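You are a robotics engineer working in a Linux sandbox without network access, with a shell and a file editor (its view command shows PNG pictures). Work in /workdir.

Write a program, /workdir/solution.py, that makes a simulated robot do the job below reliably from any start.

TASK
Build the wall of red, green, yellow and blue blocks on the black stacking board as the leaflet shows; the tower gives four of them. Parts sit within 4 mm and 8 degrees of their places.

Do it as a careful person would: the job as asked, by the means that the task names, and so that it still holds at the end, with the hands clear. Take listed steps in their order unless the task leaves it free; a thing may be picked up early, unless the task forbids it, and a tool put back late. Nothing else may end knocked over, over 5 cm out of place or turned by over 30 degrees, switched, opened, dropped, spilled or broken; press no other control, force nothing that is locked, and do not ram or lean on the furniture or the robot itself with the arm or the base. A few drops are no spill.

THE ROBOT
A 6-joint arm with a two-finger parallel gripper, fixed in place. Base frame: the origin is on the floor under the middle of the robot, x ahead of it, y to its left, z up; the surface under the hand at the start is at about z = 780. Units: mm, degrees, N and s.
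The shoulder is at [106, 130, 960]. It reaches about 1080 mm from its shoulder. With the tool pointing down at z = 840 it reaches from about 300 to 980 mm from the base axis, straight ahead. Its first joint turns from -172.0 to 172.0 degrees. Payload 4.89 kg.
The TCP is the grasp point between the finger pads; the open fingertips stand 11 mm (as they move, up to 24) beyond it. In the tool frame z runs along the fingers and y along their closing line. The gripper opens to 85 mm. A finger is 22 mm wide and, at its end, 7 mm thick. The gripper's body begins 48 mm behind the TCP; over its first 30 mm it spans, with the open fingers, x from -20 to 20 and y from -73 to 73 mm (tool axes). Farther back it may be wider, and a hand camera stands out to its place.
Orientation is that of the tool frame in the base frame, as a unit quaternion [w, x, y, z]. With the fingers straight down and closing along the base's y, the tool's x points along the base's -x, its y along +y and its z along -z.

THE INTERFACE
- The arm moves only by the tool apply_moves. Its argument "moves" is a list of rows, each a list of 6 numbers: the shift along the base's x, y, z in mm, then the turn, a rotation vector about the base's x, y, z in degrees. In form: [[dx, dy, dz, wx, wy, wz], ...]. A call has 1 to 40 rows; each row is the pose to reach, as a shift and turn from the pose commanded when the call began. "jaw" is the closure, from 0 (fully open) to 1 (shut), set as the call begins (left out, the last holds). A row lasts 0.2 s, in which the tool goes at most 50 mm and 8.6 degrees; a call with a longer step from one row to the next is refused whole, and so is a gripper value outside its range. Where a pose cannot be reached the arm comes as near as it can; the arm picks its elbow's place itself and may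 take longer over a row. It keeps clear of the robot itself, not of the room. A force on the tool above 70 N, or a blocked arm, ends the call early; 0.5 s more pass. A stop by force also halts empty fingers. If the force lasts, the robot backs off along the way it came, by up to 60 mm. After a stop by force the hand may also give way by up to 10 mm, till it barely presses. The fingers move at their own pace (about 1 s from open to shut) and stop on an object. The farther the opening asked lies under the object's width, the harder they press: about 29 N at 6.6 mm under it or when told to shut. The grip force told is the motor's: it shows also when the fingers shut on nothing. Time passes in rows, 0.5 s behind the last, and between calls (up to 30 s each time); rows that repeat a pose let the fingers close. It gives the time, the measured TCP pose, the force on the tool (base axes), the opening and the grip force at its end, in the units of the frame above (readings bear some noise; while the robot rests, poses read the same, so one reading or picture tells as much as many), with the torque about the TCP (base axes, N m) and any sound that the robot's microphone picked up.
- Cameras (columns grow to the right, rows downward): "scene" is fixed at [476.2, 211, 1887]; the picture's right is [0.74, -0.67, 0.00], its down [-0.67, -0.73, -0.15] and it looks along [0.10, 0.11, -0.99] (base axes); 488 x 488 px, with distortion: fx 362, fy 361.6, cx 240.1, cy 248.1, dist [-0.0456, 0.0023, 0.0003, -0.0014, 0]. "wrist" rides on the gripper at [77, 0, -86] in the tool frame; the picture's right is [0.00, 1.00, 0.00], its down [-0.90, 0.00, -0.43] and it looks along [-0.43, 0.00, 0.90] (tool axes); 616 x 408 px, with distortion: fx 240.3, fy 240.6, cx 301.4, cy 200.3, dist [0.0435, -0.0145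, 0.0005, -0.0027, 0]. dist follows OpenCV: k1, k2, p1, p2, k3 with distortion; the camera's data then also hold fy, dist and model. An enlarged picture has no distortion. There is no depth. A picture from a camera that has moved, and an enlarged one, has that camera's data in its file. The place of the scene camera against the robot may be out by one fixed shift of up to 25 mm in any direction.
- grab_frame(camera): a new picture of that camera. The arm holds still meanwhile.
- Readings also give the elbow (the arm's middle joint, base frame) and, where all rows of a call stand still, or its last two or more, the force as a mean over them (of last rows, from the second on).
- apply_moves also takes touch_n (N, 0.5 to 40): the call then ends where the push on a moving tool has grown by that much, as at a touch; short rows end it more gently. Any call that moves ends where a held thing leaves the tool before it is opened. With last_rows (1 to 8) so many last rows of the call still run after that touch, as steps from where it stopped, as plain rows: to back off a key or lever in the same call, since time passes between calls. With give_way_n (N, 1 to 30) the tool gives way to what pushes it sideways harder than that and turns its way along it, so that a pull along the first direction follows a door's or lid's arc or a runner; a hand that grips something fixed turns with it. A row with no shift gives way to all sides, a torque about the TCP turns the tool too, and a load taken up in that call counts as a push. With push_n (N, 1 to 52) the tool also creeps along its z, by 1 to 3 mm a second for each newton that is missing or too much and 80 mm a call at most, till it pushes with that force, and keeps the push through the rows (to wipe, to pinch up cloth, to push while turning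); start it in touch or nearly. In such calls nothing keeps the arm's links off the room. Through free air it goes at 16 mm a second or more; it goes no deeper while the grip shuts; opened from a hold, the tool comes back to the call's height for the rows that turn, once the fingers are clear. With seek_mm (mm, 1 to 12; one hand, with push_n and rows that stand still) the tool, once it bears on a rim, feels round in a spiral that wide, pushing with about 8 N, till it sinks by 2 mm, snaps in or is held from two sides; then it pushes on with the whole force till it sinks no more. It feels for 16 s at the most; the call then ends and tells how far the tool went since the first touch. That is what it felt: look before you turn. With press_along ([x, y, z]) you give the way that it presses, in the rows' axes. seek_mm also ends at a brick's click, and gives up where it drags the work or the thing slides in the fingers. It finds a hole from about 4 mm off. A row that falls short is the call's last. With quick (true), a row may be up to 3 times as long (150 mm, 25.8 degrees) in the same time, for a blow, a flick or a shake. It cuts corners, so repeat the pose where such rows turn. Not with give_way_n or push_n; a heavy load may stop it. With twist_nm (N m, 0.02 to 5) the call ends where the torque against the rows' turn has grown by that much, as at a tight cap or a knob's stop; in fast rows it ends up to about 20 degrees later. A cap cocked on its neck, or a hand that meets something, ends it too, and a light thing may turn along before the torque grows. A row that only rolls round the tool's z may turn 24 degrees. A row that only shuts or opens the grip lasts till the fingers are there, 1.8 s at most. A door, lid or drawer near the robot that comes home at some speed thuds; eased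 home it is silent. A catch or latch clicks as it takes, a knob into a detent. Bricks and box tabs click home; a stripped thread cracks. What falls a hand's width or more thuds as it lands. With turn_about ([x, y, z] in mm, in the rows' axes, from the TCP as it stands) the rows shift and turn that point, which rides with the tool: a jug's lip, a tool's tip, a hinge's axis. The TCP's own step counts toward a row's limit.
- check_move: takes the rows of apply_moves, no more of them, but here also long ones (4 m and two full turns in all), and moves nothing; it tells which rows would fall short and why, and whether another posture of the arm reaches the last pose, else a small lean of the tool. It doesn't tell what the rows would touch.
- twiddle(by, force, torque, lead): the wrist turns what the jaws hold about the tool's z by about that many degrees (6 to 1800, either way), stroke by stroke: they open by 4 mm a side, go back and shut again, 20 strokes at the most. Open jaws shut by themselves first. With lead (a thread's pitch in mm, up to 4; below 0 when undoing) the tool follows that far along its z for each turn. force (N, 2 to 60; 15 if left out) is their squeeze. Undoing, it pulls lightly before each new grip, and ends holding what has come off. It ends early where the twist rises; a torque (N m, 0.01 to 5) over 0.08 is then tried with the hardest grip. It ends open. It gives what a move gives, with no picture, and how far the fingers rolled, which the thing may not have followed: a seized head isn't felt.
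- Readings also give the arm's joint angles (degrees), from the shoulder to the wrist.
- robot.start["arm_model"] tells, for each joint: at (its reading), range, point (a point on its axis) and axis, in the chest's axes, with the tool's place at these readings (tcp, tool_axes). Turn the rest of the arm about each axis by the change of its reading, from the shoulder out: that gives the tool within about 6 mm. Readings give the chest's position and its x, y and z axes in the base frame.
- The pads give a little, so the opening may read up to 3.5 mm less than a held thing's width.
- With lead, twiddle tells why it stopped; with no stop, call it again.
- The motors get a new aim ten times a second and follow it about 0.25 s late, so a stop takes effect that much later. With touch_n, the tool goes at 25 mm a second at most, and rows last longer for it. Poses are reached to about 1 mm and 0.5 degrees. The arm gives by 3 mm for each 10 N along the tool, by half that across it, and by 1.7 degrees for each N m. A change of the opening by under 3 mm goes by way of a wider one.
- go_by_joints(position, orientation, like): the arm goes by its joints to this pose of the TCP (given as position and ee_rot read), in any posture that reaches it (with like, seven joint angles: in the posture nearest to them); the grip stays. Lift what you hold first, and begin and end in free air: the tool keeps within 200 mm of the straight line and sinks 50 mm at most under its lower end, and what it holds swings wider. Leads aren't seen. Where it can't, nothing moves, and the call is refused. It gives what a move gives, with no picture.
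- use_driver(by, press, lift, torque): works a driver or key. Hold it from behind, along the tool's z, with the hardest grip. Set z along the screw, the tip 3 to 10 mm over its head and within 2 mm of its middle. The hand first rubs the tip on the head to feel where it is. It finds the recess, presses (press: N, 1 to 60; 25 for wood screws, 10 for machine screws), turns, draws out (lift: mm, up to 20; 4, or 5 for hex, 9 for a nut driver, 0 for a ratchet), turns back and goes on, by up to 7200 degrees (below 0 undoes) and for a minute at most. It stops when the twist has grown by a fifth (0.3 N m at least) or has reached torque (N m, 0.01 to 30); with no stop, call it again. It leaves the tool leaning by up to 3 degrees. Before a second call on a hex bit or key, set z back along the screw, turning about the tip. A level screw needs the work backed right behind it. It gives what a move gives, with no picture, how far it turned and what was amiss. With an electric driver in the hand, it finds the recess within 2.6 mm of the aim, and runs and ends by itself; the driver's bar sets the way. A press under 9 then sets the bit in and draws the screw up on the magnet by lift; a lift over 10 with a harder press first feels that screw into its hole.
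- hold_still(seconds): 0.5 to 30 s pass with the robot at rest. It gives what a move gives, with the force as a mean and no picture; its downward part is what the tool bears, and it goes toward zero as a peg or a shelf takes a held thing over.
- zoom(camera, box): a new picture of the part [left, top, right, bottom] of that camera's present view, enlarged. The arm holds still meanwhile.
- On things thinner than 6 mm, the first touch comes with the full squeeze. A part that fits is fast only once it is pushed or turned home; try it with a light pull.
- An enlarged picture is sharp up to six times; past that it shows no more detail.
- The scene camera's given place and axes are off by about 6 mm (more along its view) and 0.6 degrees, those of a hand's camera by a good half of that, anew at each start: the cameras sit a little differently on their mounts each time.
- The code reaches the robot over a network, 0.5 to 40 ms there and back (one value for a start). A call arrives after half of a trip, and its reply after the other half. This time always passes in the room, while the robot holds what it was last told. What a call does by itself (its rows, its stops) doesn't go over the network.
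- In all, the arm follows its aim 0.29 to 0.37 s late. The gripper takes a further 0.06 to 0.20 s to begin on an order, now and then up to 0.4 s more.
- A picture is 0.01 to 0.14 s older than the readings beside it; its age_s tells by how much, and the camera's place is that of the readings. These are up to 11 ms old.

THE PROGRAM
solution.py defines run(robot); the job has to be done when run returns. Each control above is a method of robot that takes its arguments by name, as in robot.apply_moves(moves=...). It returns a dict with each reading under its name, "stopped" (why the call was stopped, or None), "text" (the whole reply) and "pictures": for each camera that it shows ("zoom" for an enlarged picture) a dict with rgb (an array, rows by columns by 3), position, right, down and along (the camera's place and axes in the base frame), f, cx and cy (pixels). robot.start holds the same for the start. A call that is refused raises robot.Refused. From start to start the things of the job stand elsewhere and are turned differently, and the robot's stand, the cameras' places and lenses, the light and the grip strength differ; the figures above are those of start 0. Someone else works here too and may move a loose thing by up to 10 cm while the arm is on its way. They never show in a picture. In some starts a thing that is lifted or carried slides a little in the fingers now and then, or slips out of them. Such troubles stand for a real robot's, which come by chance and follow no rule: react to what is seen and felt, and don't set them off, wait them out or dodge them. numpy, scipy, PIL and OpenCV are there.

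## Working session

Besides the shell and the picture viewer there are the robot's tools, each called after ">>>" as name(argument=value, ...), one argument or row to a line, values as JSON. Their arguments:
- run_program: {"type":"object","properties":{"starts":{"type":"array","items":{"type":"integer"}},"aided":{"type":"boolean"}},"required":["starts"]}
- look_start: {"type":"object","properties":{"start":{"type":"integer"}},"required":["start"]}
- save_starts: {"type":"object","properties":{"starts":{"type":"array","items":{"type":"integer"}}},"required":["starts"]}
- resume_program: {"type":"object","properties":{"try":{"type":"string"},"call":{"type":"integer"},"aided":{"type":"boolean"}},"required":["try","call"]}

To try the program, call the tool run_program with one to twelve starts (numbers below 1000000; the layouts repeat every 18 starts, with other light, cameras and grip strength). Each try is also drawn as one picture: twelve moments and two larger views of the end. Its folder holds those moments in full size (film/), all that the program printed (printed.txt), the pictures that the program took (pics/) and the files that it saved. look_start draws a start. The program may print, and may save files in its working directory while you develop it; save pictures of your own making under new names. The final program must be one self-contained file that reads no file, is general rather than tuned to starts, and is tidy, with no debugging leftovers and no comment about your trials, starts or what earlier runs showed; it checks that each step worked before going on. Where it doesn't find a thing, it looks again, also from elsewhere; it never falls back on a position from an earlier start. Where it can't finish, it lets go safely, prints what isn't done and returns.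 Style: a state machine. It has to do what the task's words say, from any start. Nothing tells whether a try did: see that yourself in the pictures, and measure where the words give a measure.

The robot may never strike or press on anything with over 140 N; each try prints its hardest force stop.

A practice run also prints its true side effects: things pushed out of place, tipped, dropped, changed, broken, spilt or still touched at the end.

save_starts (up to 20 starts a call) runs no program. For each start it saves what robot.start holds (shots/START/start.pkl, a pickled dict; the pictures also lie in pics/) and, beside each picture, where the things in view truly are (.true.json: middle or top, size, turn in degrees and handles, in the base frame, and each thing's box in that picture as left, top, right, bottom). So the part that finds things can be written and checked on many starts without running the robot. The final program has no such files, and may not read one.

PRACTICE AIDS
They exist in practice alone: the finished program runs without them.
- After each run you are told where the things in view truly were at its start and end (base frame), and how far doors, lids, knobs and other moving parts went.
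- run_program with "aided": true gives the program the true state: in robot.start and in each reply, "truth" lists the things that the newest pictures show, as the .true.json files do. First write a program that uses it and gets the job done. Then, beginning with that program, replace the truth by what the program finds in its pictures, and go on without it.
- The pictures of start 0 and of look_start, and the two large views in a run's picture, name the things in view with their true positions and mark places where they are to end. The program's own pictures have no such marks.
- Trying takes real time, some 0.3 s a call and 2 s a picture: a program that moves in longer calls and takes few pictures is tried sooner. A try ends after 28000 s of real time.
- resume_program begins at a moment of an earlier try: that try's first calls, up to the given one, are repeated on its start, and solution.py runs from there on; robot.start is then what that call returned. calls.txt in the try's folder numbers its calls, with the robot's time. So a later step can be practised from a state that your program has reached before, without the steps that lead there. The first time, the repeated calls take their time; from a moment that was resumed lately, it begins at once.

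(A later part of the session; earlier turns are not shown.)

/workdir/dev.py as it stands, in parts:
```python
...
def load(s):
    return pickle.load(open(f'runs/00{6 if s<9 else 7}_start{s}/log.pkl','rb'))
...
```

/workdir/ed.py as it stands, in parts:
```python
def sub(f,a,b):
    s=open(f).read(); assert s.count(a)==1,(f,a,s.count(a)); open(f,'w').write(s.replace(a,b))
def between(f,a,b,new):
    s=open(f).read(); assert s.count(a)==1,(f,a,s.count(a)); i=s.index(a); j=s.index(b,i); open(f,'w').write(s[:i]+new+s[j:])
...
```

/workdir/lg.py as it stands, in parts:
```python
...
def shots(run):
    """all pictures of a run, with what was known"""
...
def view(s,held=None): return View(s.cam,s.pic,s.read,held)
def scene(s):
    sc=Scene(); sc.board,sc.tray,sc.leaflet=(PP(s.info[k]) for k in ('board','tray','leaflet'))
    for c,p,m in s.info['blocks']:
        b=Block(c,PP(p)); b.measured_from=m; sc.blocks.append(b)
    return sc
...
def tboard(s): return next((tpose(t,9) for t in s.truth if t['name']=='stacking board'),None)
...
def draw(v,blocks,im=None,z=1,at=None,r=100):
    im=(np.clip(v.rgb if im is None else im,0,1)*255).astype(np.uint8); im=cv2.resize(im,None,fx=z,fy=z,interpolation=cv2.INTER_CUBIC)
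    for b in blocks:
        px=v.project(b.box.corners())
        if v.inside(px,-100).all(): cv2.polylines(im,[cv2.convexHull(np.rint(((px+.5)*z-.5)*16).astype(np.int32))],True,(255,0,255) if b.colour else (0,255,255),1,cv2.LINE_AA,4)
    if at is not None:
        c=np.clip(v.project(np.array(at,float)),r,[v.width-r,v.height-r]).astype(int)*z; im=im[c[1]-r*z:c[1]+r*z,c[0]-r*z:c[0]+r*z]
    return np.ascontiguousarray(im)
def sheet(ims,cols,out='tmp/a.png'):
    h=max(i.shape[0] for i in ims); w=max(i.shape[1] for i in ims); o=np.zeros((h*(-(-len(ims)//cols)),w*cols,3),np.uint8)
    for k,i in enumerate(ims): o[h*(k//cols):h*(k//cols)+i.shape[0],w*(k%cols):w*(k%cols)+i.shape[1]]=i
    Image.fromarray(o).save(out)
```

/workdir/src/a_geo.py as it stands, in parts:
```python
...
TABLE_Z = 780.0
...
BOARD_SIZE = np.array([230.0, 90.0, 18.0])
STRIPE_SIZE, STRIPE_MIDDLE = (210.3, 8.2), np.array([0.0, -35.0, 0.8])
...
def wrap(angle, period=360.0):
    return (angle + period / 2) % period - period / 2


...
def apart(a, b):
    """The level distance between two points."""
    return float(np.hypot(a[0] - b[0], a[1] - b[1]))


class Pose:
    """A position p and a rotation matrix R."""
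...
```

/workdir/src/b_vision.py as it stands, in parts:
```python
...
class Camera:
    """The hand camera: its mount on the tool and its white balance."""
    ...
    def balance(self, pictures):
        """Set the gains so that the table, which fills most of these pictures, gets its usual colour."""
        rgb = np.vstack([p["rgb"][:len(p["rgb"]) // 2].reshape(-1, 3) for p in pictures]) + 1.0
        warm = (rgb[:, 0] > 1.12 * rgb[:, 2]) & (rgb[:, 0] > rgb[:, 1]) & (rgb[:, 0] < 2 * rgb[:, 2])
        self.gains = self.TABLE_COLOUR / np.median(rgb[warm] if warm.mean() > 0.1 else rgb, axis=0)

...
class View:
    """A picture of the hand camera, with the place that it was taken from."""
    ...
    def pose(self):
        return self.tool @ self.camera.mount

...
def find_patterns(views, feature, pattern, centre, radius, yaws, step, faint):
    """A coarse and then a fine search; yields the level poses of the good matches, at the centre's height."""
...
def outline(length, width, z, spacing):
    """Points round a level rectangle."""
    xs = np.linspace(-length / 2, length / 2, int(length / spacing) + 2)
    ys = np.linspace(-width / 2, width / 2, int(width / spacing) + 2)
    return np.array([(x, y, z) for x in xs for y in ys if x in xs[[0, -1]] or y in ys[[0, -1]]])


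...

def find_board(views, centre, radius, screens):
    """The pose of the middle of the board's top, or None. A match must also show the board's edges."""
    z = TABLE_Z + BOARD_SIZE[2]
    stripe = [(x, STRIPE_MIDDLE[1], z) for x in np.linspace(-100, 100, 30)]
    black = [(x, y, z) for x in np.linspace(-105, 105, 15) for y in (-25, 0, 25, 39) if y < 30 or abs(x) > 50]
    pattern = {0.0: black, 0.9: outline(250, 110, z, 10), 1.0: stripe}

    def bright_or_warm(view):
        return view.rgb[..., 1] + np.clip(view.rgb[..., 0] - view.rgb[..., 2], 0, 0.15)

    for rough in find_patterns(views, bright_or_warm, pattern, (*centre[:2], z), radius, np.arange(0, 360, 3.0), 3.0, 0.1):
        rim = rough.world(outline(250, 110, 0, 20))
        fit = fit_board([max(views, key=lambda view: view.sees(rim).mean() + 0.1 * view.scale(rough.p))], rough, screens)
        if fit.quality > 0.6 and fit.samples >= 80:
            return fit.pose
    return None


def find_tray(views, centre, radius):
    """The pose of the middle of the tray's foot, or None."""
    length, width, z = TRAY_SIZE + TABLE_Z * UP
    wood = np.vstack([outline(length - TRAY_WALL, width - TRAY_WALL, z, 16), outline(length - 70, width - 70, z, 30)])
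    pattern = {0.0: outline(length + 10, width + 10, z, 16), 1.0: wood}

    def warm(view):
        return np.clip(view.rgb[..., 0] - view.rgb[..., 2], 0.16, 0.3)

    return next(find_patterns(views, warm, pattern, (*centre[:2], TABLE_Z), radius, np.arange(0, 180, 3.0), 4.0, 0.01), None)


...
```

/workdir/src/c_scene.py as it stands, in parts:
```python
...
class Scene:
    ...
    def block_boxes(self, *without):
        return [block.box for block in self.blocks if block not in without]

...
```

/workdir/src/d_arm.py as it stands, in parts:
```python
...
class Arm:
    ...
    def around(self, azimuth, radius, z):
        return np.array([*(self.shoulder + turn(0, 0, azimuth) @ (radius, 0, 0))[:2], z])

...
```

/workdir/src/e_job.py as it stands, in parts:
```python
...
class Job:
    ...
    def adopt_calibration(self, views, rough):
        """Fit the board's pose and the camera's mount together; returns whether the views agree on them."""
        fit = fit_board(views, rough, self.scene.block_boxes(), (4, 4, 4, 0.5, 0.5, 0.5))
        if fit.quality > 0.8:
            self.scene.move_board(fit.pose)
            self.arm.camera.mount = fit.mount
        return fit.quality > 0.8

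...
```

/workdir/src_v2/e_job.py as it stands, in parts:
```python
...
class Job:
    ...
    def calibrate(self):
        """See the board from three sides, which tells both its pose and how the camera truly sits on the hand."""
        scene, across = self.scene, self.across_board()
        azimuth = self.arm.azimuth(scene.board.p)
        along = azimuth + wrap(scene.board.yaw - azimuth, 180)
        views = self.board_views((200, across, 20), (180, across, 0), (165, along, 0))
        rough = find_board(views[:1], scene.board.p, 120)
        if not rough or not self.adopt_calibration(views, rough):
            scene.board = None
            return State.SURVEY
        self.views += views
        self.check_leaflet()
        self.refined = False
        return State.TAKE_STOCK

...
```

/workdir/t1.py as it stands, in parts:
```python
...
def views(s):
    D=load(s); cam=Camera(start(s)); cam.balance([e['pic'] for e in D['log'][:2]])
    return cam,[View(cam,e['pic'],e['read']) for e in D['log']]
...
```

```bash
cd /workdir && cat src/d_arm.py; cat t32.py; cat ed.py; cat build.sh dev.sh
```

```text
# ---------------------------------------------------------------------------- the arm

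class Interrupted(Exception):
    """A move in free air was stopped or fell short."""


class Arm:
    """The robot's controls in terms of poses, and what the arm can reach."""
    ROW_MM, ROW_DEGREES = 32.0, 5.5

    def __init__(self, robot):
        self.robot, self.reading = robot, robot.start
        self.aim = self.pose
        self.camera = Camera(robot.start)
        model = robot.start["arm_model"]
        points, axes, tcp = np.array(model["point"]), np.array(model["axis"]), np.array(model["tcp"])
        self.shoulder = robot.start["chest position"] + points[0]
        self.side_offset = (tcp - points[0]) @ axes[1]
        self.length = sum(np.linalg.norm(np.cross(points[b] - points[a], axes[1])) for a, b in ((1, 3), (3, 4)))
        self.wrist_length = abs((tcp - points[5]) @ axes[5])
        self.hand_length = abs((tcp - points[5]) @ axes[6])

    @property
    def pose(self):
        return read_pose(self.reading)

    @property
    def opening(self):
        return self.reading["gripper_width"]

    @property
    def force(self):
        return np.array(self.reading["contact_force"])

    def azimuth(self, point):
        return float(np.degrees(np.arctan2(point[1] - self.shoulder[1], point[0] - self.shoulder[0])))

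    def around(self, azimuth, radius, z):
        return np.array([*(self.shoulder + turn(0, 0, azimuth) @ (radius, 0, 0))[:2], z])

    def posture(self, tool):
        """For a pose of the tool: how far the arm is stretched (1 is straight), the first joint and the last."""
        wrist = tool.world((0, 0, -self.hand_length))
        swing = self.azimuth(wrist) - np.degrees(np.arcsin(self.side_offset / apart(wrist, self.shoulder)))
        plane = turn(0, 0, swing)
        forearm_end = wrist - self.wrist_length * unit(np.cross(tool.R[:, 2], plane[:, 1]))
        ahead, _, high = (forearm_end - self.shoulder) @ plane
        return np.hypot(ahead, high) / self.length, swing, wrap(swing - Pose(tool.p, tool.R @ POINTING_DOWN).yaw)

    def reaches(self, tool):
        stretch, _, roll = self.posture(tool)
        return stretch < 0.99 and abs(roll) < 160

    def within_reach(self, tool):
        """The pose, pulled in towards the robot as far as is needed."""
        while self.posture(tool)[0] > 0.98:
            tool = tool.shifted(turn(0, 0, self.azimuth(tool.p)) @ (-4, 0, 0))
        return tool

    def line(self, start, goal):
        """Rows' poses from start to goal that begin and end gently and turn the last joint the way that it can go."""
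        headings = [swing - roll for _, swing, roll in map(self.posture, (start, goal))]
        first, last = turn(0, 0, -headings[0]) @ start.R, turn(0, 0, -headings[1]) @ goal.R
        tilt = rotation_vector(last @ first.T)
        rows = max(np.linalg.norm(goal.p - start.p) / self.ROW_MM,
                   (abs(headings[1] - headings[0]) + np.linalg.norm(tilt)) / self.ROW_DEGREES)
        shares = np.linspace(0, 1, int(rows) + 3)[1:]
        return [Pose(start.p + t * (goal.p - start.p), turn(0, 0, np.interp(t, (0, 1), headings)) @ turn(*t * tilt) @ first)
                for t in shares ** 2 * (3 - 2 * shares)]

    def follow(self, poses, **options):
        """One call with these poses as its rows; returns whether it ran to its end."""
        rows = [[*(pose.p - self.aim.p), *rotation_vector(pose.R @ self.aim.R.T)] for pose in poses]
        self.reading = self.robot.apply_moves(moves=np.round(rows, 3).tolist(), **options)
        miss = poses[-1].inverse() @ self.pose
        arrived = not self.reading["stopped"] and np.linalg.norm(miss.p) < 8
        self.aim = poses[-1].nudged(0.3 * np.array([*miss.p, *rotation_vector(miss.R)])) if arrived else self.pose
        return arrived

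    def move(self, *goals):
        """Go through free air by way of these poses."""
        poses = [pose for start, goal in zip((self.aim, *goals), goals) for pose in self.line(start, goal)]
        poses.append(goals[-1])
        while poses:
            count = next((i for i, pose in enumerate(poses[:40]) if angle_between(pose, self.aim) > 160), 40)
            if not self.follow(poses[:count]):
                raise Interrupted(self.reading["stopped"] or "the arm fell short")
            poses = poses[count:]

    def feel(self, goal, step, force):
        """Go slowly to a pose; returns whether something was touched on the way."""
        shares = np.linspace(0, 1, int(np.linalg.norm(goal.p - self.aim.p) / step) + 2)[1:]
        poses = [Pose(self.aim.p + t * (goal.p - self.aim.p), goal.R) for t in shares]
        return not self.follow(poses + [goal], touch_n=force)

    def seek(self, width, force):
        """Feel round in a spiral till the held thing sinks into its hole, and push it home."""
        self.follow([self.aim] * 3, seek_mm=width, push_n=force, press_along=[0, 0, -1])
        self.aim = self.pose

    def set_opening(self, opening):
        self.follow([self.aim], jaw=float(np.interp(opening, (0, 34.4, 51.3, 64.4, 85), (1, 0.6, 0.4, 0.25, 0))))

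    def picture(self):
        return self.robot.grab_frame(camera="wrist")["pictures"]["wrist"]

    def look(self, held=None):
        return View(self.camera, self.picture(), self.reading, held)

    def close_up(self, box, held=None):
        """An enlarged view of a box."""
        whole = self.robot.start["pictures"]["wrist"]
        local = (self.pose @ self.camera.mount).local(box.corners())
        pixels = local[:, :2] / local[:, 2:] * whole["f"] + (whole["cx"], whole["cy"])
        frame = np.clip([pixels.min(0), pixels.max(0)], 0, whole["rgb"].shape[1::-1])
        reply = self.robot.zoom(camera="wrist", box=frame.astype(int).ravel().tolist())
        return View(self.camera, reply["pictures"]["zoom"], self.reading, held)


# ---------------------------------------------------------------------------- planning

Grip = namedtuple("Grip", "tool hover opening cost")


class Planner:
    """Chooses grips, viewpoints and routes that keep the hand clear of the known things."""
    OPENING, WIDE_OPENING = 46.0, 66.0
    LEANS, DEPTHS = (0, -10, 10, -20, 20, -30, -38), (23.5, 16.0, 11.5)
    GATE, HOVER = 36.0, 90.0
    TRAVEL_Z = TABLE_Z + 115

    def __init__(self, arm, scene):
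        self.arm, self.scene = arm, scene
        origin, lens = Pose((0, 0, 0)), arm.camera.given_mount.p
        rear = [Box.spanning(origin, (30, -28, lens[2] - 35), (lens[0] + 24, 28, lens[2] + 12)),
                Box.spanning(origin, (-45, -45, -arm.hand_length - 50), (45, 45, -130))]
        self.hands = {opening: np.vstack([box.surface(7) for box in gripper_boxes(origin, opening)[1:]]
                                         + [box.surface(15) for box in gripper_boxes(origin, opening)[:1] + rear])
                      for opening in (CUBE, self.OPENING, self.WIDE_OPENING, 85.0)}

    def clearance(self, tools, obstacles, openings, held=None):
        """The least distance from the hand, and a block held at a pose in the tool, to the obstacles."""
        shape = np.vstack([self.hands[opening] for opening in openings] + ([Box(held, CUBE).surface(7)] if held else []))
        least = 60.0
        for tool in tools:
            points = tool.world(shape)
            low, high = points.min(0) - least, points.max(0) + least
            least = min(least, points[:, 2].min() - TABLE_Z)
            for box in obstacles:
                corners = box.corners()
                if (corners.max(0) > low).all() and (corners.min(0) < high).all():
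                    least = min(least, box.distance(points).min())
        return least

    def hover_over(self, tool):
        return self.arm.within_reach(tool.shifted(self.HOVER * UP))

    def grips(self, block, opening):
        """The ways to grip a block, the best first: with room round the fingers, upright, deep and in sight."""
        obstacles, found = self.scene.obstacles(block), []
        top = block.pose.world([(x, y, CUBE / 2) for x in (-16, 0, 16) for y in (-16, 0, 16)])
        for yaw, lean, depth in itertools.product(block.pose.yaw + np.arange(0, 360, 90), self.LEANS, self.DEPTHS):
            tool = tool_pose(block.pose.p + (CUBE - depth) / 2 * UP, yaw, lean)
            overlap = (depth / 2 - 11 * np.sin(np.radians(abs(lean)))) / np.cos(np.radians(lean))
            tool = tool @ Pose((0, 0, overlap - fingertip(CUBE)))
            gate = tool.shifted(self.GATE * UP)
            if not self.arm.reaches(gate) or depth - 22 * np.sin(np.radians(abs(lean))) < 4:
                continue
            stretch, _, roll = self.arm.posture(gate)
            cost = 0.4 * abs(lean) + 0.04 * abs(roll) + 0.7 * (self.DEPTHS[0] - depth) + 300 * max(0, stretch - 0.965)
            if found and cost > min(grip.cost for grip in found) + 25:
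                continue
            hover = self.hover_over(tool)
            room = self.clearance((tool, tool.shifted(self.GATE / 2 * UP), gate, hover), obstacles, (CUBE, opening))
            eye = (hover @ self.arm.camera.mount).p
            hidden = np.any([box.hides(eye, top, 2.0) for box in obstacles], axis=0).mean()
            if room > 0.5:
                found.append(Grip(tool, hover, opening, cost + 4 * max(0, 8 - room) + 30 * hidden))
        return sorted(found, key=lambda grip: grip.cost)

    def setting(self, place, held):
        """The place, or the place half turned, whichever a held block gets to best; None if the hand has no room."""
        found = []
        for turned in (place, place @ Pose((0, 0, 0), turn(0, 0, 180))):
            tool = turned @ held.inverse()
            room = self.clearance((tool, self.hover_over(tool)), self.scene.obstacles(), (CUBE, self.OPENING))
            if self.arm.reaches(tool.shifted(self.GATE * UP)) and room > 0:
                found.append((abs(self.arm.posture(tool)[2] - self.arm.posture(self.arm.aim)[2]), turned))
        return min(found, key=lambda way: way[0])[1] if found else None

    def raised_clear(self, tool):
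        """A viewpoint, raised and pulled in till the arm can take it with room to spare."""
        while self.clearance([tool := self.arm.within_reach(tool)], self.scene.obstacles(), [self.OPENING]) < 25:
            tool = tool.shifted(10 * UP)
        return tool

    def route(self, goal, held=None):
        """Poses that lead to a goal: up, across at the lowest height that clears everything, and down."""
        start, obstacles = self.arm.aim, self.scene.obstacles()
        opening = min(self.hands, key=lambda opening: abs(opening - self.arm.opening))
        if apart(start.p, goal.p) < 15 and angle_between(start, goal) < 10:
            return [goal]
        for height in np.arange(self.TRAVEL_Z, TABLE_Z + 380, 15):
            up, over = (self.arm.within_reach(pose.shifted((height - pose.p[2]) * UP)) if pose.p[2] < height else pose
                        for pose in (start, goal))
            if self.clearance(self.arm.line(up, over), obstacles, [opening], held) > 16:
                break
        return [up] * (up is not start) + [over] * (over is not goal) + [goal]

    def free_spot(self):
        """The pose for a block on the table in front of the board, as far from other things as may be."""
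        board = self.scene.board
        towards_robot = level_pose([*board.p[:2], TABLE_Z + CUBE / 2], self.arm.azimuth(board.p))
        spots = towards_robot.world([(x, y, 0) for x in range(-220, -59, 20) for y in range(-200, 201, 25)])
        room = np.min([box.distance(spots) for box in self.scene.obstacles()], axis=0)
        room[[apart(spot, self.arm.shoulder) < 380 for spot in spots]] = 0
        spot = spots[(np.minimum(room, 85) - 0.02 * np.linalg.norm(spots - board.p, axis=1)).argmax()]
        return level_pose(spot, self.arm.azimuth(spot))
# find_board on surveys, calibrate views, and inspect views with the wall on it
from lg import *
from multiprocessing import Pool
import os
_fb=fit_board; Q=[]
def fb(*a):
    f=_fb(*a); Q.append('%.2f/%d'%(f.quality,f.samples)); return f
solution.fit_board=fb
_mp=match_pattern
def mp(*a):
    for r in _mp(*a):
        if a[6]>2 and r[0]>.3 and len(Q)<3: Q.append('s%.2f'%r[0])
        yield r
solution.match_pattern=mp
def work(f):
    d=pickle.load(open(f,'rb')); cam=Camera(d['start']); cam.balance([p for p,_ in d['shots'][:5]]); views=[View(cam,*s) for s in d['shots']]; T=Pose(*d['board']); o=f[8:-4]
    def one(V,c,r,scr,T):
        Q.clear(); b=find_board(V,c,r,scr); return ' | %s %s'%(b and '%.0f %.0f'%(apart(b.p,T.p),wrap(b.yaw-T.yaw)),' '.join(Q))
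    o+=one(views[:5],(557,335),420,[],T)+one(views[5:6],T.p,120,[],T)
    run=f[8:-4]
    if run>'016':
        S=[s for s in shots(run) if s.state=='inspect' and not s.zoom][-2:]
        if S: o+=one([view(s) for s in S],tboard(S[0]).p+[60,60,0],130,[],tboard(S[0]))
    return o
for o in Pool(2).map(work,sorted(glob.glob('surveys/*.pkl'))): print(o)
def sub(f,a,b):
    s=open(f).read(); assert s.count(a)==1,(f,a,s.count(a)); open(f,'w').write(s.replace(a,b))
def between(f,a,b,new):
    s=open(f).read(); assert s.count(a)==1,(f,a,s.count(a)); i=s.index(a); j=s.index(b,i); open(f,'w').write(s[:i]+new+s[j:])
A,B,C,D,E,Z=('src/%s.py'%n for n in 'a_geo b_vision c_scene d_arm e_job z_dev'.split())
#!/bin/sh
cd /workdir
python3 - "$@" <<'P'
import glob,sys
parts=[open(f).read().strip('\n') for f in sorted(glob.glob('src/[a-e]_*.py'))]
parts+=[open(f).read().strip('\n') for f in sys.argv[1:]]
open('solution.py','w').write('\n\n\n'.join(parts)+'\n')
P
#!/bin/sh
# ./dev.sh "[0,0.5,1]" : spy build with injected drops at these shares of the carry
cd /workdir; ./build.sh src/z_dev.py; sed -i "s/^FAULTS = .*/FAULTS = ${1:-[]}/" solution.py
```

```bash
cd /workdir && cat src/e_job.py
```

```text
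# ---------------------------------------------------------------------------- the job

class State(Enum):
    SURVEY = auto()
    CALIBRATE = auto()
    TAKE_STOCK = auto()
    REFINE = auto()
    CHOOSE = auto()
    APPROACH = auto()
    GRIP = auto()
    CARRY = auto()
    SET_DOWN = auto()
    RELEASE = auto()
    INSPECT = auto()
    RECOVER = auto()
    END = auto()


class Job:
    """The state machine: each state is the method of its name, and returns the next state."""
    # Viewpoints over the table: azimuth from the middle of the work, radius, height and lean.
    VIEWPOINTS = ((-20, 560, 1230, 0), (-20, 720, 1170, -10), (10, 720, 1170, -10), (36, 720, 1170, -10), (20, 560, 1230, 0))
    MOST_STEPS, MOST_VAIN_SURVEYS, MOST_TRIES, NARROW_TRIES = 400, 4, 5, 2

    def __init__(self, robot):
        self.robot = robot
        self.arm, self.scene = Arm(robot), Scene()
        self.planner = Planner(self.arm, self.scene)
        overview = robot.start["pictures"]["scene"]
        place, along = np.array(overview["position"]), np.array(overview["along"])
        self.middle = self.arm.azimuth(place + along * (TABLE_Z - place[2]) / along[2])
        self.views = []         # those of the last survey
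        self.refinements = 2    # tries that are left to calibrate the camera from close by
        self.vain_surveys = 0   # surveys since a block was last gripped
        self.failed = []        # the tool's poses of grips that didn't work
        self.doubt = False      # whether the wall has to be looked over before the work goes on
        self.inspected = False  # whether that has been done with the present block in the hand
        self.block = None       # the block being fetched,
        self.plan = None        # the way to grip it,
        self.slot = None        # its slot in the wall (None to put it aside),
        self.place = None       # the pose to set it down in,
        self.held = None        # and its pose in the tool's axes while it is held

    def run(self):
        state = State.SURVEY
        for _ in range(self.MOST_STEPS):
            try:
                state = State.RECOVER if self.slipped() else state
                state = getattr(self, state.name.lower())()
            except (Interrupted, self.robot.Refused) as trouble:
                print(f"{state.name.lower()} was cut short: {trouble}")
                state = State.RECOVER
            if state is State.END:
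                break
        self.finish()

    # ---- what is known

    def slipped(self):
        return self.held is not None and self.arm.opening < CUBE - 5

    def slot_for(self, block):
        """Where a block can go now, or None."""
        if any(stray is not block for stray in self.scene.strays()):
            return None
        return next((slot for slot in self.scene.open_slots() if slot.colour == block.colour), None)

    def tries(self, block):
        return [tool for tool in self.failed if apart(tool.p, block.pose.p) < 30]

    def best_grip(self, block):
        """The best grip that is left to try on a block, or None. One that defies measuring is gripped wide."""
        tries = self.tries(block)
        if len(tries) >= self.MOST_TRIES:
            return None

        def cost(grip):
            return (grip.cost + 2 * (angle_between(grip.tool, self.arm.aim) > 8)
                    + 25 * sum(angle_between(grip.tool, tool) < 35 for tool in tries))

        wide = len(tries) >= self.NARROW_TRIES and self.planner.grips(block, Planner.WIDE_OPENING)
        return min(wide or self.planner.grips(block, Planner.OPENING), key=cost, default=None)

    def candidates(self):
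        """The blocks worth fetching next, in groups by urgency."""
        scene, spare = self.scene, self.scene.loose()
        if strays := scene.strays():
            return [[block for block in strays if scene.uncovered(block)]]
        colours = {slot.colour for slot in scene.open_slots()}
        wanted = [block for block in spare if block.colour in colours or not block.colour and scene.level(block) > 0]
        covers = [block for block in spare if block.colour in WALL_COLOURS
                  and any(apart(block.pose.p, low.pose.p) < CUBE and block.pose.p[2] > low.pose.p[2] + 20 for low in wanted)]
        return [[block for block in group if scene.uncovered(block)] for group in (wanted, covers)]

    def board_fit(self, views):
        """The fit of the board's edges near where it is known to be."""
        return fit_edges(views, board_edges, self.scene.board, (5, 5, 0, 0, 0, 2), 4, self.scene.block_boxes())

    def board_shift(self, pose):
        """How far a pose puts the board's ends from where they are known to be."""
        ends = [(side * BOARD_SIZE[0] / 2, 0, 0) for side in (-1, 1)]
        return np.linalg.norm(pose.world(ends) - self.scene.board.world(ends), axis=1).max()

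    def follow_board(self, views, slack):
        """Note the board's new place if it has moved by more than the slack; False if it is lost."""
        fit, screens = self.board_fit(views), self.scene.block_boxes()
        if fit.quality < 0.88 and (rough := find_board(views, self.scene.board.p, 130, screens)):
            other = fit_board(views, rough, screens)
            fit = other if other.quality > fit.quality + 0.05 else fit
        if fit.quality > 0.6 and self.board_shift(fit.pose) > slack:
            self.scene.move_board(fit.pose)
            self.doubt = True
        return fit.quality > 0.6

    def check_leaflet(self):
        found = find_leaflet(self.views, self.arm.around(self.middle, 800, 0), self.middle - 90)
        self.scene.leaflet = found or self.scene.leaflet

    def measure_held(self):
        """Measure how far the block has slid in the fingers; returns whether it could be made out."""
        view = self.arm.close_up(Box(self.arm.pose @ self.held, CUBE + 20))
        straight_down, any_way = (fit_cube([view], self.block.colour, view.tool @ self.held, (span, 1.5, 10, 0, 0, 0), None)
                                  for span in (0, 6))
        fit = any_way if any_way.quality > straight_down.quality + 0.25 else straight_down
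        if fit.quality > 0.5:
            self.held = Pose(view.tool.local(fit.pose.p) * (1, 0, 1), self.held.R)
        return fit.quality > 0.5

    def too_high(self):
        return (self.arm.pose @ self.held).p[2] > self.place.p[2] + 3

    def destination(self):
        return self.scene.slot_pose(self.slot) if self.slot else self.planner.free_spot()

    def go(self, tool):
        self.arm.move(*self.planner.route(tool, self.held))

    def withdraw(self):
        """Go straight up, out from between the things."""
        gate = self.arm.aim.shifted(Planner.GATE * UP)
        self.arm.move(gate, self.planner.hover_over(self.arm.aim))

    def across_board(self):
        """The yaw that has the camera on the robot's side of the board."""
        azimuth = self.arm.azimuth(self.scene.board.p)
        return azimuth + wrap(self.scene.board.yaw + 90 - azimuth, 180)

    def board_views(self, *viewpoints):
        """Look at the board with the hand over its middle, at each given height, yaw and lean."""
        views = []
        for height, yaw, lean in viewpoints:
            self.go(self.planner.raised_clear(tool_pose(self.scene.board.p + height * UP, yaw, lean)))
            views.append(self.arm.look(self.held))
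        return views

    def adopt_calibration(self, views, rough):
        """Fit the board's pose and the camera's mount together; returns whether the views agree on them."""
        fit = fit_board(views, rough, self.scene.block_boxes(), (4, 4, 4, 0.5, 0.5, 0.5))
        if fit.quality > 0.8:
            self.scene.move_board(fit.pose)
            self.arm.camera.mount = fit.mount
        return fit.quality > 0.8

    # ---- the states

    def survey(self):
        """Look over the whole table, from other places each time that it was in vain."""
        arm, scene = self.arm, self.scene
        if self.vain_surveys == self.MOST_VAIN_SURVEYS:
            return State.END
        swing, inward = ((0, 0), (-14, 50), (14, -40), (26, 30))[self.vain_surveys]
        self.vain_surveys += 1
        arm.set_opening(85)
        shots = []
        for offset, radius, z, lean in self.VIEWPOINTS:
            azimuth = self.middle + offset + swing
            self.go(tool_pose(arm.around(azimuth, radius - inward, z), azimuth, lean))
            shots.append((arm.picture(), arm.reading))
        if scene.board is None:
            arm.camera.balance([picture for picture, _ in shots])
        self.views = [View(arm.camera, *shot) for shot in shots]
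        self.check_leaflet()
        if scene.board and self.follow_board(self.views, 4.0):
            return State.TAKE_STOCK
        scene.board = find_board(self.views, arm.around(self.middle, 600, 0), 420, scene.block_boxes())
        return State.CALIBRATE if scene.board else State.SURVEY

    def calibrate(self):
        """See the board from three sides, which tells both its pose and how the camera truly sits on the hand."""
        scene, across = self.scene, self.across_board()
        azimuth = self.arm.azimuth(scene.board.p)
        along = azimuth + wrap(scene.board.yaw - azimuth, 180)
        views = self.board_views((200, across, 20), (180, across, 0), (165, along, 0))
        rough = find_board(views[:1], scene.board.p, 120, scene.block_boxes())
        if not rough or not self.adopt_calibration(views, rough):
            scene.board = None
            return State.SURVEY
        self.views += views
        self.check_leaflet()
        return State.TAKE_STOCK

    def take_stock(self):
        scene = self.scene
        scene.tray = find_tray(self.views, self.arm.around(self.middle, 600, 0), 450) or scene.tray
        scene.update(self.views, scene.board.p, np.inf)
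        self.failed = []
        return State.REFINE if self.refinements else State.CHOOSE

    def refine(self):
        """With the things round the board known, add views from as close as a held block will be."""
        azimuth = self.arm.azimuth(self.scene.board.p)
        views = self.board_views(*((50, azimuth + yaw, 0) for yaw in (80, 0, -80)))
        agreed = self.adopt_calibration(self.views[-3:] + views, self.scene.board)
        self.refinements = 0 if agreed else self.refinements - 1
        return State.CHOOSE if agreed else State.CALIBRATE

    def choose(self):
        """Pick the next block: strays off the board first, then the highest that the lowest open row needs."""
        if self.doubt:
            return State.INSPECT
        if not self.scene.open_slots() and not self.scene.strays():
            return State.END
        for group in self.candidates():
            for block in sorted(group, key=lambda block: (len(self.tries(block)), -self.scene.level(block),
                                                          block.measured_in is None, apart(block.pose.p, (0, 0)))):
                if self.best_grip(block):
                    self.block = block
                    return State.APPROACH
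        return State.SURVEY

    def approach(self):
        """Hover over the block and measure it from there."""
        arm, scene, block = self.arm, self.scene, self.block
        grip = self.best_grip(block)
        self.go(grip.hover)
        if abs(arm.opening - grip.opening) > 2:
            arm.set_opening(grip.opening)
        view = arm.look()
        if scene.tray and apart(scene.tray.p, block.pose.p) < 130:
            scene.tray = find_tray([view], scene.tray.p, 110) or scene.tray
        scene.update([view], block.pose.p, 160)
        if block in scene.blocks and not block.colour:
            scene.blocks.remove(block)
        self.block = next((other for group in self.candidates() for other in group if other.overlaps(block)), None)
        self.plan = self.block and self.best_grip(self.block)
        if not (self.plan and scene.shows_colour(self.block, view)
                and (self.block.measured_in is view or len(self.tries(self.block)) >= self.NARROW_TRIES)):
            self.failed.append(grip.tool)
            return State.CHOOSE
        there = angle_between(self.plan.hover, arm.aim) < 12 and np.linalg.norm(self.plan.hover.p - arm.aim.p) < 15
        return State.GRIP if there and self.plan.opening == grip.opening else State.APPROACH

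    def grip(self):
        """Feel down round the block, close the fingers and lift it."""
        arm, block, tool = self.arm, self.block, self.plan.tool
        arm.move(tool.shifted((Planner.GATE + 4) * UP))
        touched = arm.feel(tool, 3.0, 4.0)
        if not touched:
            arm.set_opening(0)
        if abs(arm.opening - CUBE) > 4:
            print(f"the grip on the {block.colour} block failed")
            self.failed.append(tool)
            arm.set_opening(self.plan.opening)
            self.withdraw()
            return State.CHOOSE
        yaw = Pose(tool.p, tool.R @ POINTING_DOWN).yaw
        self.held = Pose(arm.pose.local(block.pose.p) * (1, 0, 1), tool.R.T @ turn(0, 0, yaw))
        self.scene.blocks.remove(block)
        self.failed = [other for other in self.failed if apart(other.p, tool.p) > 30]
        self.vain_surveys, self.inspected = 0, False
        self.slot = self.slot_for(block) if block.measured_in else None
        self.withdraw()
        return State.CARRY

    def carry(self):
        """Bring the block over its place, and check from there how it is held and that the place is ready."""
        self.place = place = self.planner.setting(self.destination(), self.held)
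        if place is None:
            return self.put_aside()
        self.go(self.planner.hover_over(place @ self.held.inverse()))
        if not self.measure_held() and self.slot:
            return self.put_aside()
        view = self.arm.look(self.held)
        if self.slot:
            fit, (least, slack) = self.board_fit([view]), (0.5, 7.0) if self.inspected else (0.88, 1.7)
            if fit.quality < least or self.board_shift(fit.pose) > slack:
                return self.put_aside() if self.inspected else State.INSPECT
        self.scene.update([view], place.p, 160)
        self.slot = self.slot and self.slot_for(self.block)
        return State.SET_DOWN if np.linalg.norm(self.destination().p - place.p) < 10 else State.CARRY

    def put_aside(self):
        """Give up the slot, so that the block is set on the table and gripped anew."""
        state = State.CARRY if self.slot else State.END
        self.slot = None
        return state

    def set_down(self):
        """Lower the block till it is borne at its place."""
        arm, place = self.arm, self.place
        in_pocket = self.slot and self.slot.row == 0
        lift = (POCKET_DEPTH * bool(in_pocket) + 5) * UP
        arm.move((place @ self.held.inverse()).shifted(lift + 10 * UP))
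        for attempt in range(4):
            self.measure_held()
            tool = place @ self.held.inverse()
            arm.move(tool.shifted(lift))
            touched = arm.feel(tool.shifted(-8 * UP), 1.0, 3.0)
            if in_pocket and self.too_high():
                arm.feel(arm.aim.shifted(-10 * UP), 1.0, 10.0)
            if in_pocket and self.too_high() and attempt > 0:
                arm.seek(3, 8)
                self.doubt = True
            if self.slipped():
                return State.RECOVER
            centred = in_pocket or apart((arm.pose @ self.held).p, place.p) < 1.0 + 0.3 * attempt
            if touched and (not self.slot or centred and not self.too_high()):
                return State.RELEASE
            arm.move(arm.aim.shifted(lift + 3 * UP))
        self.withdraw()
        return self.put_aside()

    def release(self):
        """Let go, rise and see where the block has ended."""
        arm, scene = self.arm, self.scene
        block, self.held = Block(self.block.colour, self.place), None
        arm.set_opening(Planner.OPENING)
        self.withdraw()
        scene.add(block)
        if self.slot:
            scene.wall[self.slot] = block
            row_done = all(slot in scene.wall for slot in SLOTS if slot.row == self.slot.row)
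            self.doubt |= row_done or not scene.sits(self.slot, arm.close_up(Box(block.pose, CUBE + 24)))
        else:
            scene.update([arm.look()], block.pose.p, 160)
        print(f"{block.colour} block set {'in the wall' if self.slot else 'aside'}; {len(scene.wall)} in place")
        return State.CHOOSE

    def inspect(self):
        """Find the board anew from above and from the front, and look the wall over."""
        arm, scene, yaw, before = self.arm, self.scene, self.across_board(), self.scene.board
        views = self.board_views((200, yaw, 20))
        self.go(self.planner.raised_clear(tool_pose(before.p + turn(0, 0, yaw) @ (-50, 0, 170), yaw, -20)))
        views.append(arm.look(self.held))
        if not self.follow_board(views, 0.8):
            return self.put_aside() if self.held else State.SURVEY
        if self.board_shift(before) > 20:
            return State.INSPECT
        if scene.wall:
            scene.check_wall(arm.close_up(Box(scene.board.shifted(45 * UP), np.array([210, 50, 115])), self.held))
        scene.update(views, scene.board.p, 200)
        self.doubt, self.inspected = False, True
        self.slot = self.held and self.slot_for(self.block)
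        return State.CARRY if self.held else State.CHOOSE

    def recover(self):
        """After a stop: get clear, then carry on with the block, or find out where things are now."""
        if self.slipped():
            print(f"the {self.block.colour} block slipped out")
            self.held = None
        self.doubt = True
        if self.arm.aim.p[2] < Planner.TRAVEL_Z + Planner.HOVER:
            self.withdraw()
        return State.CARRY if self.held else State.SURVEY

    def finish(self):
        """Put down what is held, take the hand away and tell how the job stands."""
        arm = self.arm
        try:
            if self.held:
                spot = self.planner.free_spot() @ self.held.inverse()
                self.go(spot.shifted(Planner.GATE * UP))
                arm.feel(spot.shifted(-15 * UP), 2.0, 3.0)
                arm.set_opening(Planner.OPENING)
                self.held = None
                self.withdraw()
            self.go(tool_pose(arm.around(self.middle, 480, TABLE_Z + 350), self.middle))
        except (Interrupted, self.robot.Refused) as trouble:
            print(f"the hand could not be taken away: {trouble}")
        missing = [f"{slot.colour} in row {slot.row + 1}" for slot in SLOTS if slot not in self.scene.wall]
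        print("not done, still missing: " + ", ".join(missing) if missing else "the wall is built")


def run(robot):
    Job(robot).run()
```

```bash
cd /workdir && cat > e1.py <<'P'
from ed import *
between(B,'def find_board(','def find_tray(','''def find_board(views, centre, radius, besides=None):
    """The rough pose of the middle of the board's top, or None. A match at the place besides is passed over."""
    z = TABLE_Z + BOARD_SIZE[2]
    stripe = [(x, STRIPE_MIDDLE[1], z) for x in np.linspace(-100, 100, 30)]
    black = [(x, y, z) for x in np.linspace(-105, 105, 15) for y in (-25, 0, 25, 39) if y < 30 or abs(x) > 50]
    pattern = {0.0: black, 0.9: outline(250, 110, z, 10), 1.0: stripe}

    def bright_or_warm(view):
        return view.rgb[..., 1] + np.clip(view.rgb[..., 0] - view.rgb[..., 2], 0, 0.15)

    matches = find_patterns(views, bright_or_warm, pattern, (*centre[:2], z), radius, np.arange(0, 360, 3.0), 3.0, 0.1)
    return next((pose for pose in matches if besides is None or apart(pose.p, besides) > 50), None)


''')
sub(E,'find_board(views, self.scene.board.p, 130, screens)','find_board(views, self.scene.board.p, 130)')
sub(E,'''        scene.board = find_board(self.views, arm.around(self.middle, 600, 0), 420, scene.block_boxes())
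''','''        scene.board = find_board(self.views, arm.around(self.middle, 600, 0), 420, self.no_board)
        self.no_board = None
''')
sub(E,'''        rough = find_board(views[:1], scene.board.p, 120, scene.block_boxes())
        if not rough or not self.adopt_calibration(views, rough):
            scene.board = None
''','''        rough = find_board(views[:1], scene.board.p, 120)
        if not rough or not self.adopt_calibration(views, rough):
            self.no_board, scene.board = scene.board.p, None
''')
sub(E,'''        self.refinements = 2 ''','''        self.no_board = None    # a place where the board was just looked for in vain
        self.refinements = 2 ''')
P
python3 e1.py && ./dev.sh && cat > t32.py <<'P'
# find_board on surveys, calibrate views, and inspect views with the wall on it
from lg import *
from multiprocessing import Pool
import os
Q=[]
_mp=match_pattern
def mp(*a):
    R=list(_mp(*a))
    if a[6]>2: Q.extend('%.2f'%r[0] for r in R[:2])
    yield from R
solution.match_pattern=mp
def work(f):
    d=pickle.load(open(f,'rb')); cam=Camera(d['start']); cam.balance([p for p,_ in d['shots'][:5]]); views=[View(cam,*s) for s in d['shots']]; T=Pose(*d['board']); o=f[8:-4]
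    def one(V,c,r,T):
        Q.clear(); b=find_board(V,c,r); return ' | %s %s'%(b and '%.0f %.0f'%(apart(b.p,T.p),wrap(b.yaw-T.yaw)),' '.join(Q))
    o+=one(views[:5],(557,335),420,T)+one(views[5:6],T.p,120,T)
    run=f[8:-4]
    if run>'016':
        S=[s for s in shots(run) if s.state=='inspect' and not s.zoom][-2:]
        if S: o+=one([view(s) for s in S],tboard(S[0]).p+[60,60,0],130,tboard(S[0]))
    return o
for o in Pool(2).map(work,sorted(glob.glob('surveys/*.pkl'))): print(o)
P
time python3 t32.py; cat lg.py; cat src/z_dev.py
```

```text
010_start1 | 5 1 0.79 0.57 | 1 0 0.84 0.62
010_start2 | 5 -0 0.77 0.53 | 6 -0 0.86 0.64
010_start3 | 5 0 0.84 0.57 | 8 0 0.86 0.62
010_start4 | 10 0 0.80 0.51 | 9 0 0.83 0.57
011_start10 | 3 0 0.80 0.58 | 3 0 0.86 0.59
011_start11 | 3 0 0.83 0.56 | 8 0 0.87 0.61
011_start5 | 6 -0 0.82 0.56 | 5 1 0.87 0.62
011_start6 | 7 0 0.83 0.56 | 5 -1 0.88 0.61
011_start7 | 3 -0 0.75 0.57 | 8 -0 0.84 0.54
011_start9 | 4 0 0.79 0.54 | 5 0 0.86 0.56
014_start12 | 15 -180 0.83 0.59 | 20 -180 0.84 0.62
014_start13 | 18 -180 0.77 0.57 | 6 1 0.83 0.61
014_start14 | 1 0 0.82 0.57 | 6 0 0.85 0.63
014_start15 | 9 -0 0.78 0.59 | 8 -0 0.83 0.66
014_start6 | 7 0 0.83 0.56 | 3 -1 0.88 0.60
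014_start8 | 3 0 0.82 0.58 | 2 0 0.84 0.56
015_start16 | 2 1 0.72 0.51 | 2 0 0.87 0.63
015_start17 | 5 -0 0.81 0.56 | 8 -0 0.84 0.60
015_start18 | 6 -0 0.78 0.57 | 5 -0 0.81 0.56
015_start19 | 6 -1 0.82 0.55 | 3 0 0.84 0.61
015_start20 | 5 1 0.82 0.58 | 5 -0 0.86 0.63
015_start21 | 8 0 0.84 0.57 | 8 0 0.86 0.60
015_start22 | 5 0 0.76 0.54 | 3 0 0.84 0.61
015_start23 | 7 1 0.82 0.60 | 8 1 0.85 0.61
015_start25 | 4 -0 0.83 0.68 | 10 -0 0.87 0.57
015_start27 | 7 0 0.83 0.55 | 12 0 0.87 0.57
016_start18 | 6 -0 0.78 0.57 | 5 -0 0.81 0.55 | 44 -180 0.60 0.47
016_start28 | 1 0 0.85 0.63 | 6 0 0.87 0.58 | 22 -179 0.59 0.42
016_start29 | 6 0 0.82 0.63 | 6 0 0.88 0.63 | 23 -178 0.60 0.41
016_start30 | 10 -0 0.76 0.56 | 19 -179 0.83 0.60 | 45 1 0.58 0.42
017_start24 | 2 0 0.75 0.61 | 4 0 0.88 0.60 | 2 -1 0.61 0.45
017_start26 | 5 0 0.85 0.62 | 5 0 0.84 0.63 | 44 0 0.57 0.44
017_start31 | 5 1 0.79 0.51 | 3 0 0.85 0.59 | 25 -0 0.59 0.44
017_start32 | 3 0 0.75 0.54 | 5 0 0.86 0.60 | 40 -180 0.58 0.44
017_start33 | 7 -0 0.79 0.58 | 7 -0 0.85 0.65 | 45 0 0.58 0.44
017_start34 | 17 179 0.71 0.53 | None 0.00 0.00
import pickle,glob,sys,time
import numpy as np,cv2
from PIL import Image
import solution
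from solution import *
np.set_printoptions(precision=1, suppress=True, linewidth=200)
PP=lambda p: p and Pose(*p)
class Shot: pass
def shots(run):
    """all pictures of a run, with what was known"""
    start,log=pickle.load(open(f'runs/{run}/log.pkl','rb')); out=[]; read=start; truth=start.get('truth',[])
    cam=Camera(start); known={}
    for i,(name,kw,r,info) in enumerate(log):
        if name=='apply_moves': read=r; continue
        s=Shot(); pic=dict(next(iter(r['pictures'].values()))); pic['rgb']=cv2.imdecode(pic['rgb'],1)
        s.pic,s.read,s.info,s.call,s.n,s.truth,s.cam,s.zoom=pic,read,info,i+1,len(out)+1,r.get('truth',[]),cam,name=='zoom'
        s.state=info['state']; s.next=log[min(i+1,len(log)-1)][3]; out.append(s)
    cam.balance([s.pic for s in out[:5]]); cam.mount=PP(log[-1][3]['mount'])
    return out
def view(s,held=None): return View(s.cam,s.pic,s.read,held)
def scene(s):
    sc=Scene(); sc.board,sc.tray,sc.leaflet=(PP(s.info[k]) for k in ('board','tray','leaflet'))
    for c,p,m in s.info['blocks']:
        b=Block(c,PP(p)); b.measured_from=m; sc.blocks.append(b)
    return sc
def tpose(t,dz=.5): return level_pose(np.array(t['centre'])+[0,0,dz],t.get('yaw') or 0)
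def tblocks(s): return [Block(t['name'].split()[0],tpose(t)) for t in s.truth if 'wooden block' in t['name']]
def tboard(s): return next((tpose(t,9) for t in s.truth if t['name']=='stacking board'),None)
PAL={'red':(1,0,0),'orange':(1,.5,0),'yellow':(1,1,0),'green':(0,1,0),'blue':(0,0,1)}
def cmap(v): return sum(v.colours[c][...,None]*np.array(PAL[c]) for c in PAL)+.25*v.behind_gripper[...,None]
def draw(v,blocks,im=None,z=1,at=None,r=100):
    im=(np.clip(v.rgb if im is None else im,0,1)*255).astype(np.uint8); im=cv2.resize(im,None,fx=z,fy=z,interpolation=cv2.INTER_CUBIC)
    for b in blocks:
        px=v.project(b.box.corners())
        if v.inside(px,-100).all(): cv2.polylines(im,[cv2.convexHull(np.rint(((px+.5)*z-.5)*16).astype(np.int32))],True,(255,0,255) if b.colour else (0,255,255),1,cv2.LINE_AA,4)
    if at is not None:
        c=np.clip(v.project(np.array(at,float)),r,[v.width-r,v.height-r]).astype(int)*z; im=im[c[1]-r*z:c[1]+r*z,c[0]-r*z:c[0]+r*z]
    return np.ascontiguousarray(im)
def sheet(ims,cols,out='tmp/a.png'):
    h=max(i.shape[0] for i in ims); w=max(i.shape[1] for i in ims); o=np.zeros((h*(-(-len(ims)//cols)),w*cols,3),np.uint8)
    for k,i in enumerate(ims): o[h*(k//cols):h*(k//cols)+i.shape[0],w*(k%cols):w*(k%cols)+i.shape[1]]=i
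    Image.fromarray(o).save(out)
import pickle, time, traceback, io, zlib
from PIL import Image
np.set_printoptions(precision=1, suppress=True, linewidth=200)


FAULTS = []


class Spy:
    def __init__(self, robot):
        self._r, self.start, self.Refused = robot, robot.start, robot.Refused
        self.log, self.truth, self.n = [], robot.start.get("truth"), 0
        self.trace = open("trace.txt", "w")

    def note(self, *a):
        print(*a, file=self.trace, flush=True)

    def __getattr__(self, name):
        def call(**kw):
            r = getattr(self._r, name)(**kw)
            self.n += 1
            self.truth = r.get("truth", self.truth)
            e = dict(r)
            if e.get("pictures"):
                e["pictures"] = {k: dict(v, rgb=cv2.imencode(".png", v["rgb"])[1]) for k, v in e["pictures"].items()}
            self.log.append((name, kw, e, dict(self.info())))
            if name == "apply_moves":
                opts = {k: v for k, v in kw.items() if k != "moves"}
                if opts or r["stopped"]:
                    self.note("   #%d" % self.n, opts, np.array(r["position"]), "F", np.array(r["contact_force"]), "w", r["gripper_width"], (r["stopped"] or "")[:70])
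            else:
                self.note("   #%d pic %d" % (self.n, sum(e[0] != "apply_moves" for e in self.log)))
            return r
        return call


def run(robot):
    spy = Spy(robot)
    job = Job(spy)
    now = [None]
    P = lambda p: p and (p.p, p.R)
    spy.info = lambda: dict(state=now[0], held=P(job.held), board=P(job.scene.board), mount=P(job.arm.camera.mount), tray=P(job.scene.tray), leaflet=P(job.scene.leaflet),
                            colour=job.block and job.block.colour, target=job.block and P(job.block.pose), slot=job.slot and tuple(job.slot), blocks=[(b.colour, P(b.pose), b.measured_from) for b in job.scene.blocks])

    def true_of(b):
        T = [t for t in spy.truth or [] if "wooden block" in t["name"]]
        if not T:
            return ""
        t = min(T, key=lambda t: np.linalg.norm(b.pose.p - t["centre"]))
        return "[err %s %.1f %s]" % (b.pose.p - t["centre"], wrap(b.pose.yaw - (t.get("yaw") or 0), 90), t["name"][:3])

    def wrapped(name):
        f = getattr(job, name)
        def g():
            t0 = time.process_time(); now[0] = name
            spy.note(name.upper(), "t=%.0f" % job.arm.reading["time"])
            r = f()
            sc = job.scene
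            if name in ("calibrate", "refine") and sc.board:
                d = job.arm.camera.given_mount.inverse() @ job.arm.camera.mount
                spy.note("   board", sc.board.p, "%.1f" % sc.board.yaw, "mount", d.p, rotation_vector(d.R))
            if name == "take_stock":
                for b in sc.blocks:
                    spy.note("   ", b.colour, b.pose.p, "%.0f" % b.pose.yaw, "m%.0f" % b.measured_from, true_of(b))
            if name in ("choose", "approach") and job.block:
                b = job.block
                spy.note("   ", b.colour, b.pose.p, "%.0f" % b.pose.yaw, "m%.0f" % b.measured_from, true_of(b) if name == "approach" else "")
            if name in ("grip", "carry", "set_down") and job.held:
                spy.note("    held", job.held.p, rotation_vector(POINTING_DOWN @ job.held.R), job.slot, true_of(Block(None, job.arm.pose @ job.held)) if name != "grip" else "")
            if name == "set_down" and job.held:
                spy.note("    off", job.destination().local((job.arm.pose @ job.held).p))
            if name in ("inspect",) and sc.board:
                for b in sc.loose():
                    if sc.on_board(b.pose.p):
                        s = min(SLOTS, key=lambda s: np.linalg.norm(sc.slot_pose(s).p - b.pose.p))
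                        spy.note("   ", b.colour, s.row, sc.slot_pose(s).local(b.pose.p), "%.1f" % wrap(b.pose.yaw - sc.board.yaw, 90), "m%.0f" % b.measured_from, true_of(b))
            spy.note("    -> %s cpu %.1f" % (r.name, time.process_time() - t0))
            return r
        return g

    _fit_board = fit_board
    def logged(*a):
        f = _fit_board(*a); spy.note("   fit_board q %.2f n %d" % (f.quality, f.samples)); return f
    globals()["fit_board"] = logged
    if FAULTS:
        rng = np.random.default_rng(int(robot.start["pictures"]["wrist"]["rgb"].sum()) % 99991)
        plan = dict(zip(rng.choice(11, 3, replace=False).tolist(), rng.choice(FAULTS, 3).tolist()))
        count, go = [0, None], job.go
        def faulty(tool):
            if job.held and now[0] == "carry" and count[1] is not job.block:
                count[1] = job.block; count[0] += 1
                share = plan.get(count[0] - 1)
                if share is not None:
                    route = job.planner.route(tool, job.held)
                    poses = [p for a, b in zip((job.arm.aim, *route), route) for p in job.arm.line(a, b)]
                    k = int(share * (len(poses) - 1))
                    if k:
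                        job.arm.move(*route[:-1][:1] * bool(len(route) > 1 and share > .3), poses[k])
                    job.arm.set_opening(44); job.arm.set_opening(0)
                    print("INJECTED drop at", share, job.arm.aim.p); spy.note("INJECTED", share, job.arm.aim.p)
                    raise Interrupted("injected")
            go(tool)
        job.go = faulty

    for state in State:
        if state is not State.END:
            setattr(job, state.name.lower(), wrapped(state.name.lower()))
    try:
        job.run()
    except Exception:
        traceback.print_exc()
        spy.note(traceback.format_exc())
    pickle.dump((robot.start, spy.log), open("log.pkl", "wb"))
real	0m49.982s
user	1m27.823s
sys	0m1.628s
```

```bash
cd /workdir && sed -n '/^def find_board/,/^def find_tray/p' src_v2/b_vision.py; cat t29.py; cat > t33.py <<'P'
from lg import *
ims=[]
for f in ['surveys/017_start34.pkl','surveys/014_start12.pkl']:
    d=pickle.load(open(f,'rb')); cam=Camera(d['start']); cam.balance([p for p,_ in d['shots'][:5]]); views=[View(cam,*s) for s in d['shots']]; T=Pose(*d['board'])
    for v in [views[k] for k in (0,1,2,4,5)]:
        ims.append(draw(v,[],z=2,at=T.p,r=90))
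sheet(ims,5)
P
python3 t33.py
```

```text
def find_board(views, centre, radius):
    """The rough pose of the middle of the board's top, or None."""
    z = TABLE_Z + BOARD_SIZE[2]
    stripe = [(x, STRIPE_MIDDLE[1], z) for x in np.linspace(-100, 100, 30)]
    black = [(x, y, z) for x in np.linspace(-105, 105, 15) for y in (-25, 0, 25, 39) if y < 30 or abs(x) > 50]
    pattern = {0.0: black, 0.5: outline(250, 110, z, 20), 1.0: stripe}
    return find_pattern(views, lambda view: view.rgb.min(-1), pattern, (*centre[:2], z), radius,
                        np.arange(0, 360, 3.0), 3.0, 0.65)


def find_tray(views, centre, radius):
from t13 import *
S=shots(sys.argv[1]); ims=[]
for n in map(int,sys.argv[2:]):
    s=S[n-1 if n>0 else n]; v=view(s); sc=scene(s); a=draw(v,sc.blocks+([Block('red',v.tool@PP(s.next['held']))] if s.next['held'] and s.info['held'] else []),v.rgb**.8)
    cv2.putText(a,'%d %s'%(s.n,s.state),(2,18),0,.7,(255,255,0),2); ims.append(a)
sheet(ims,3)
```

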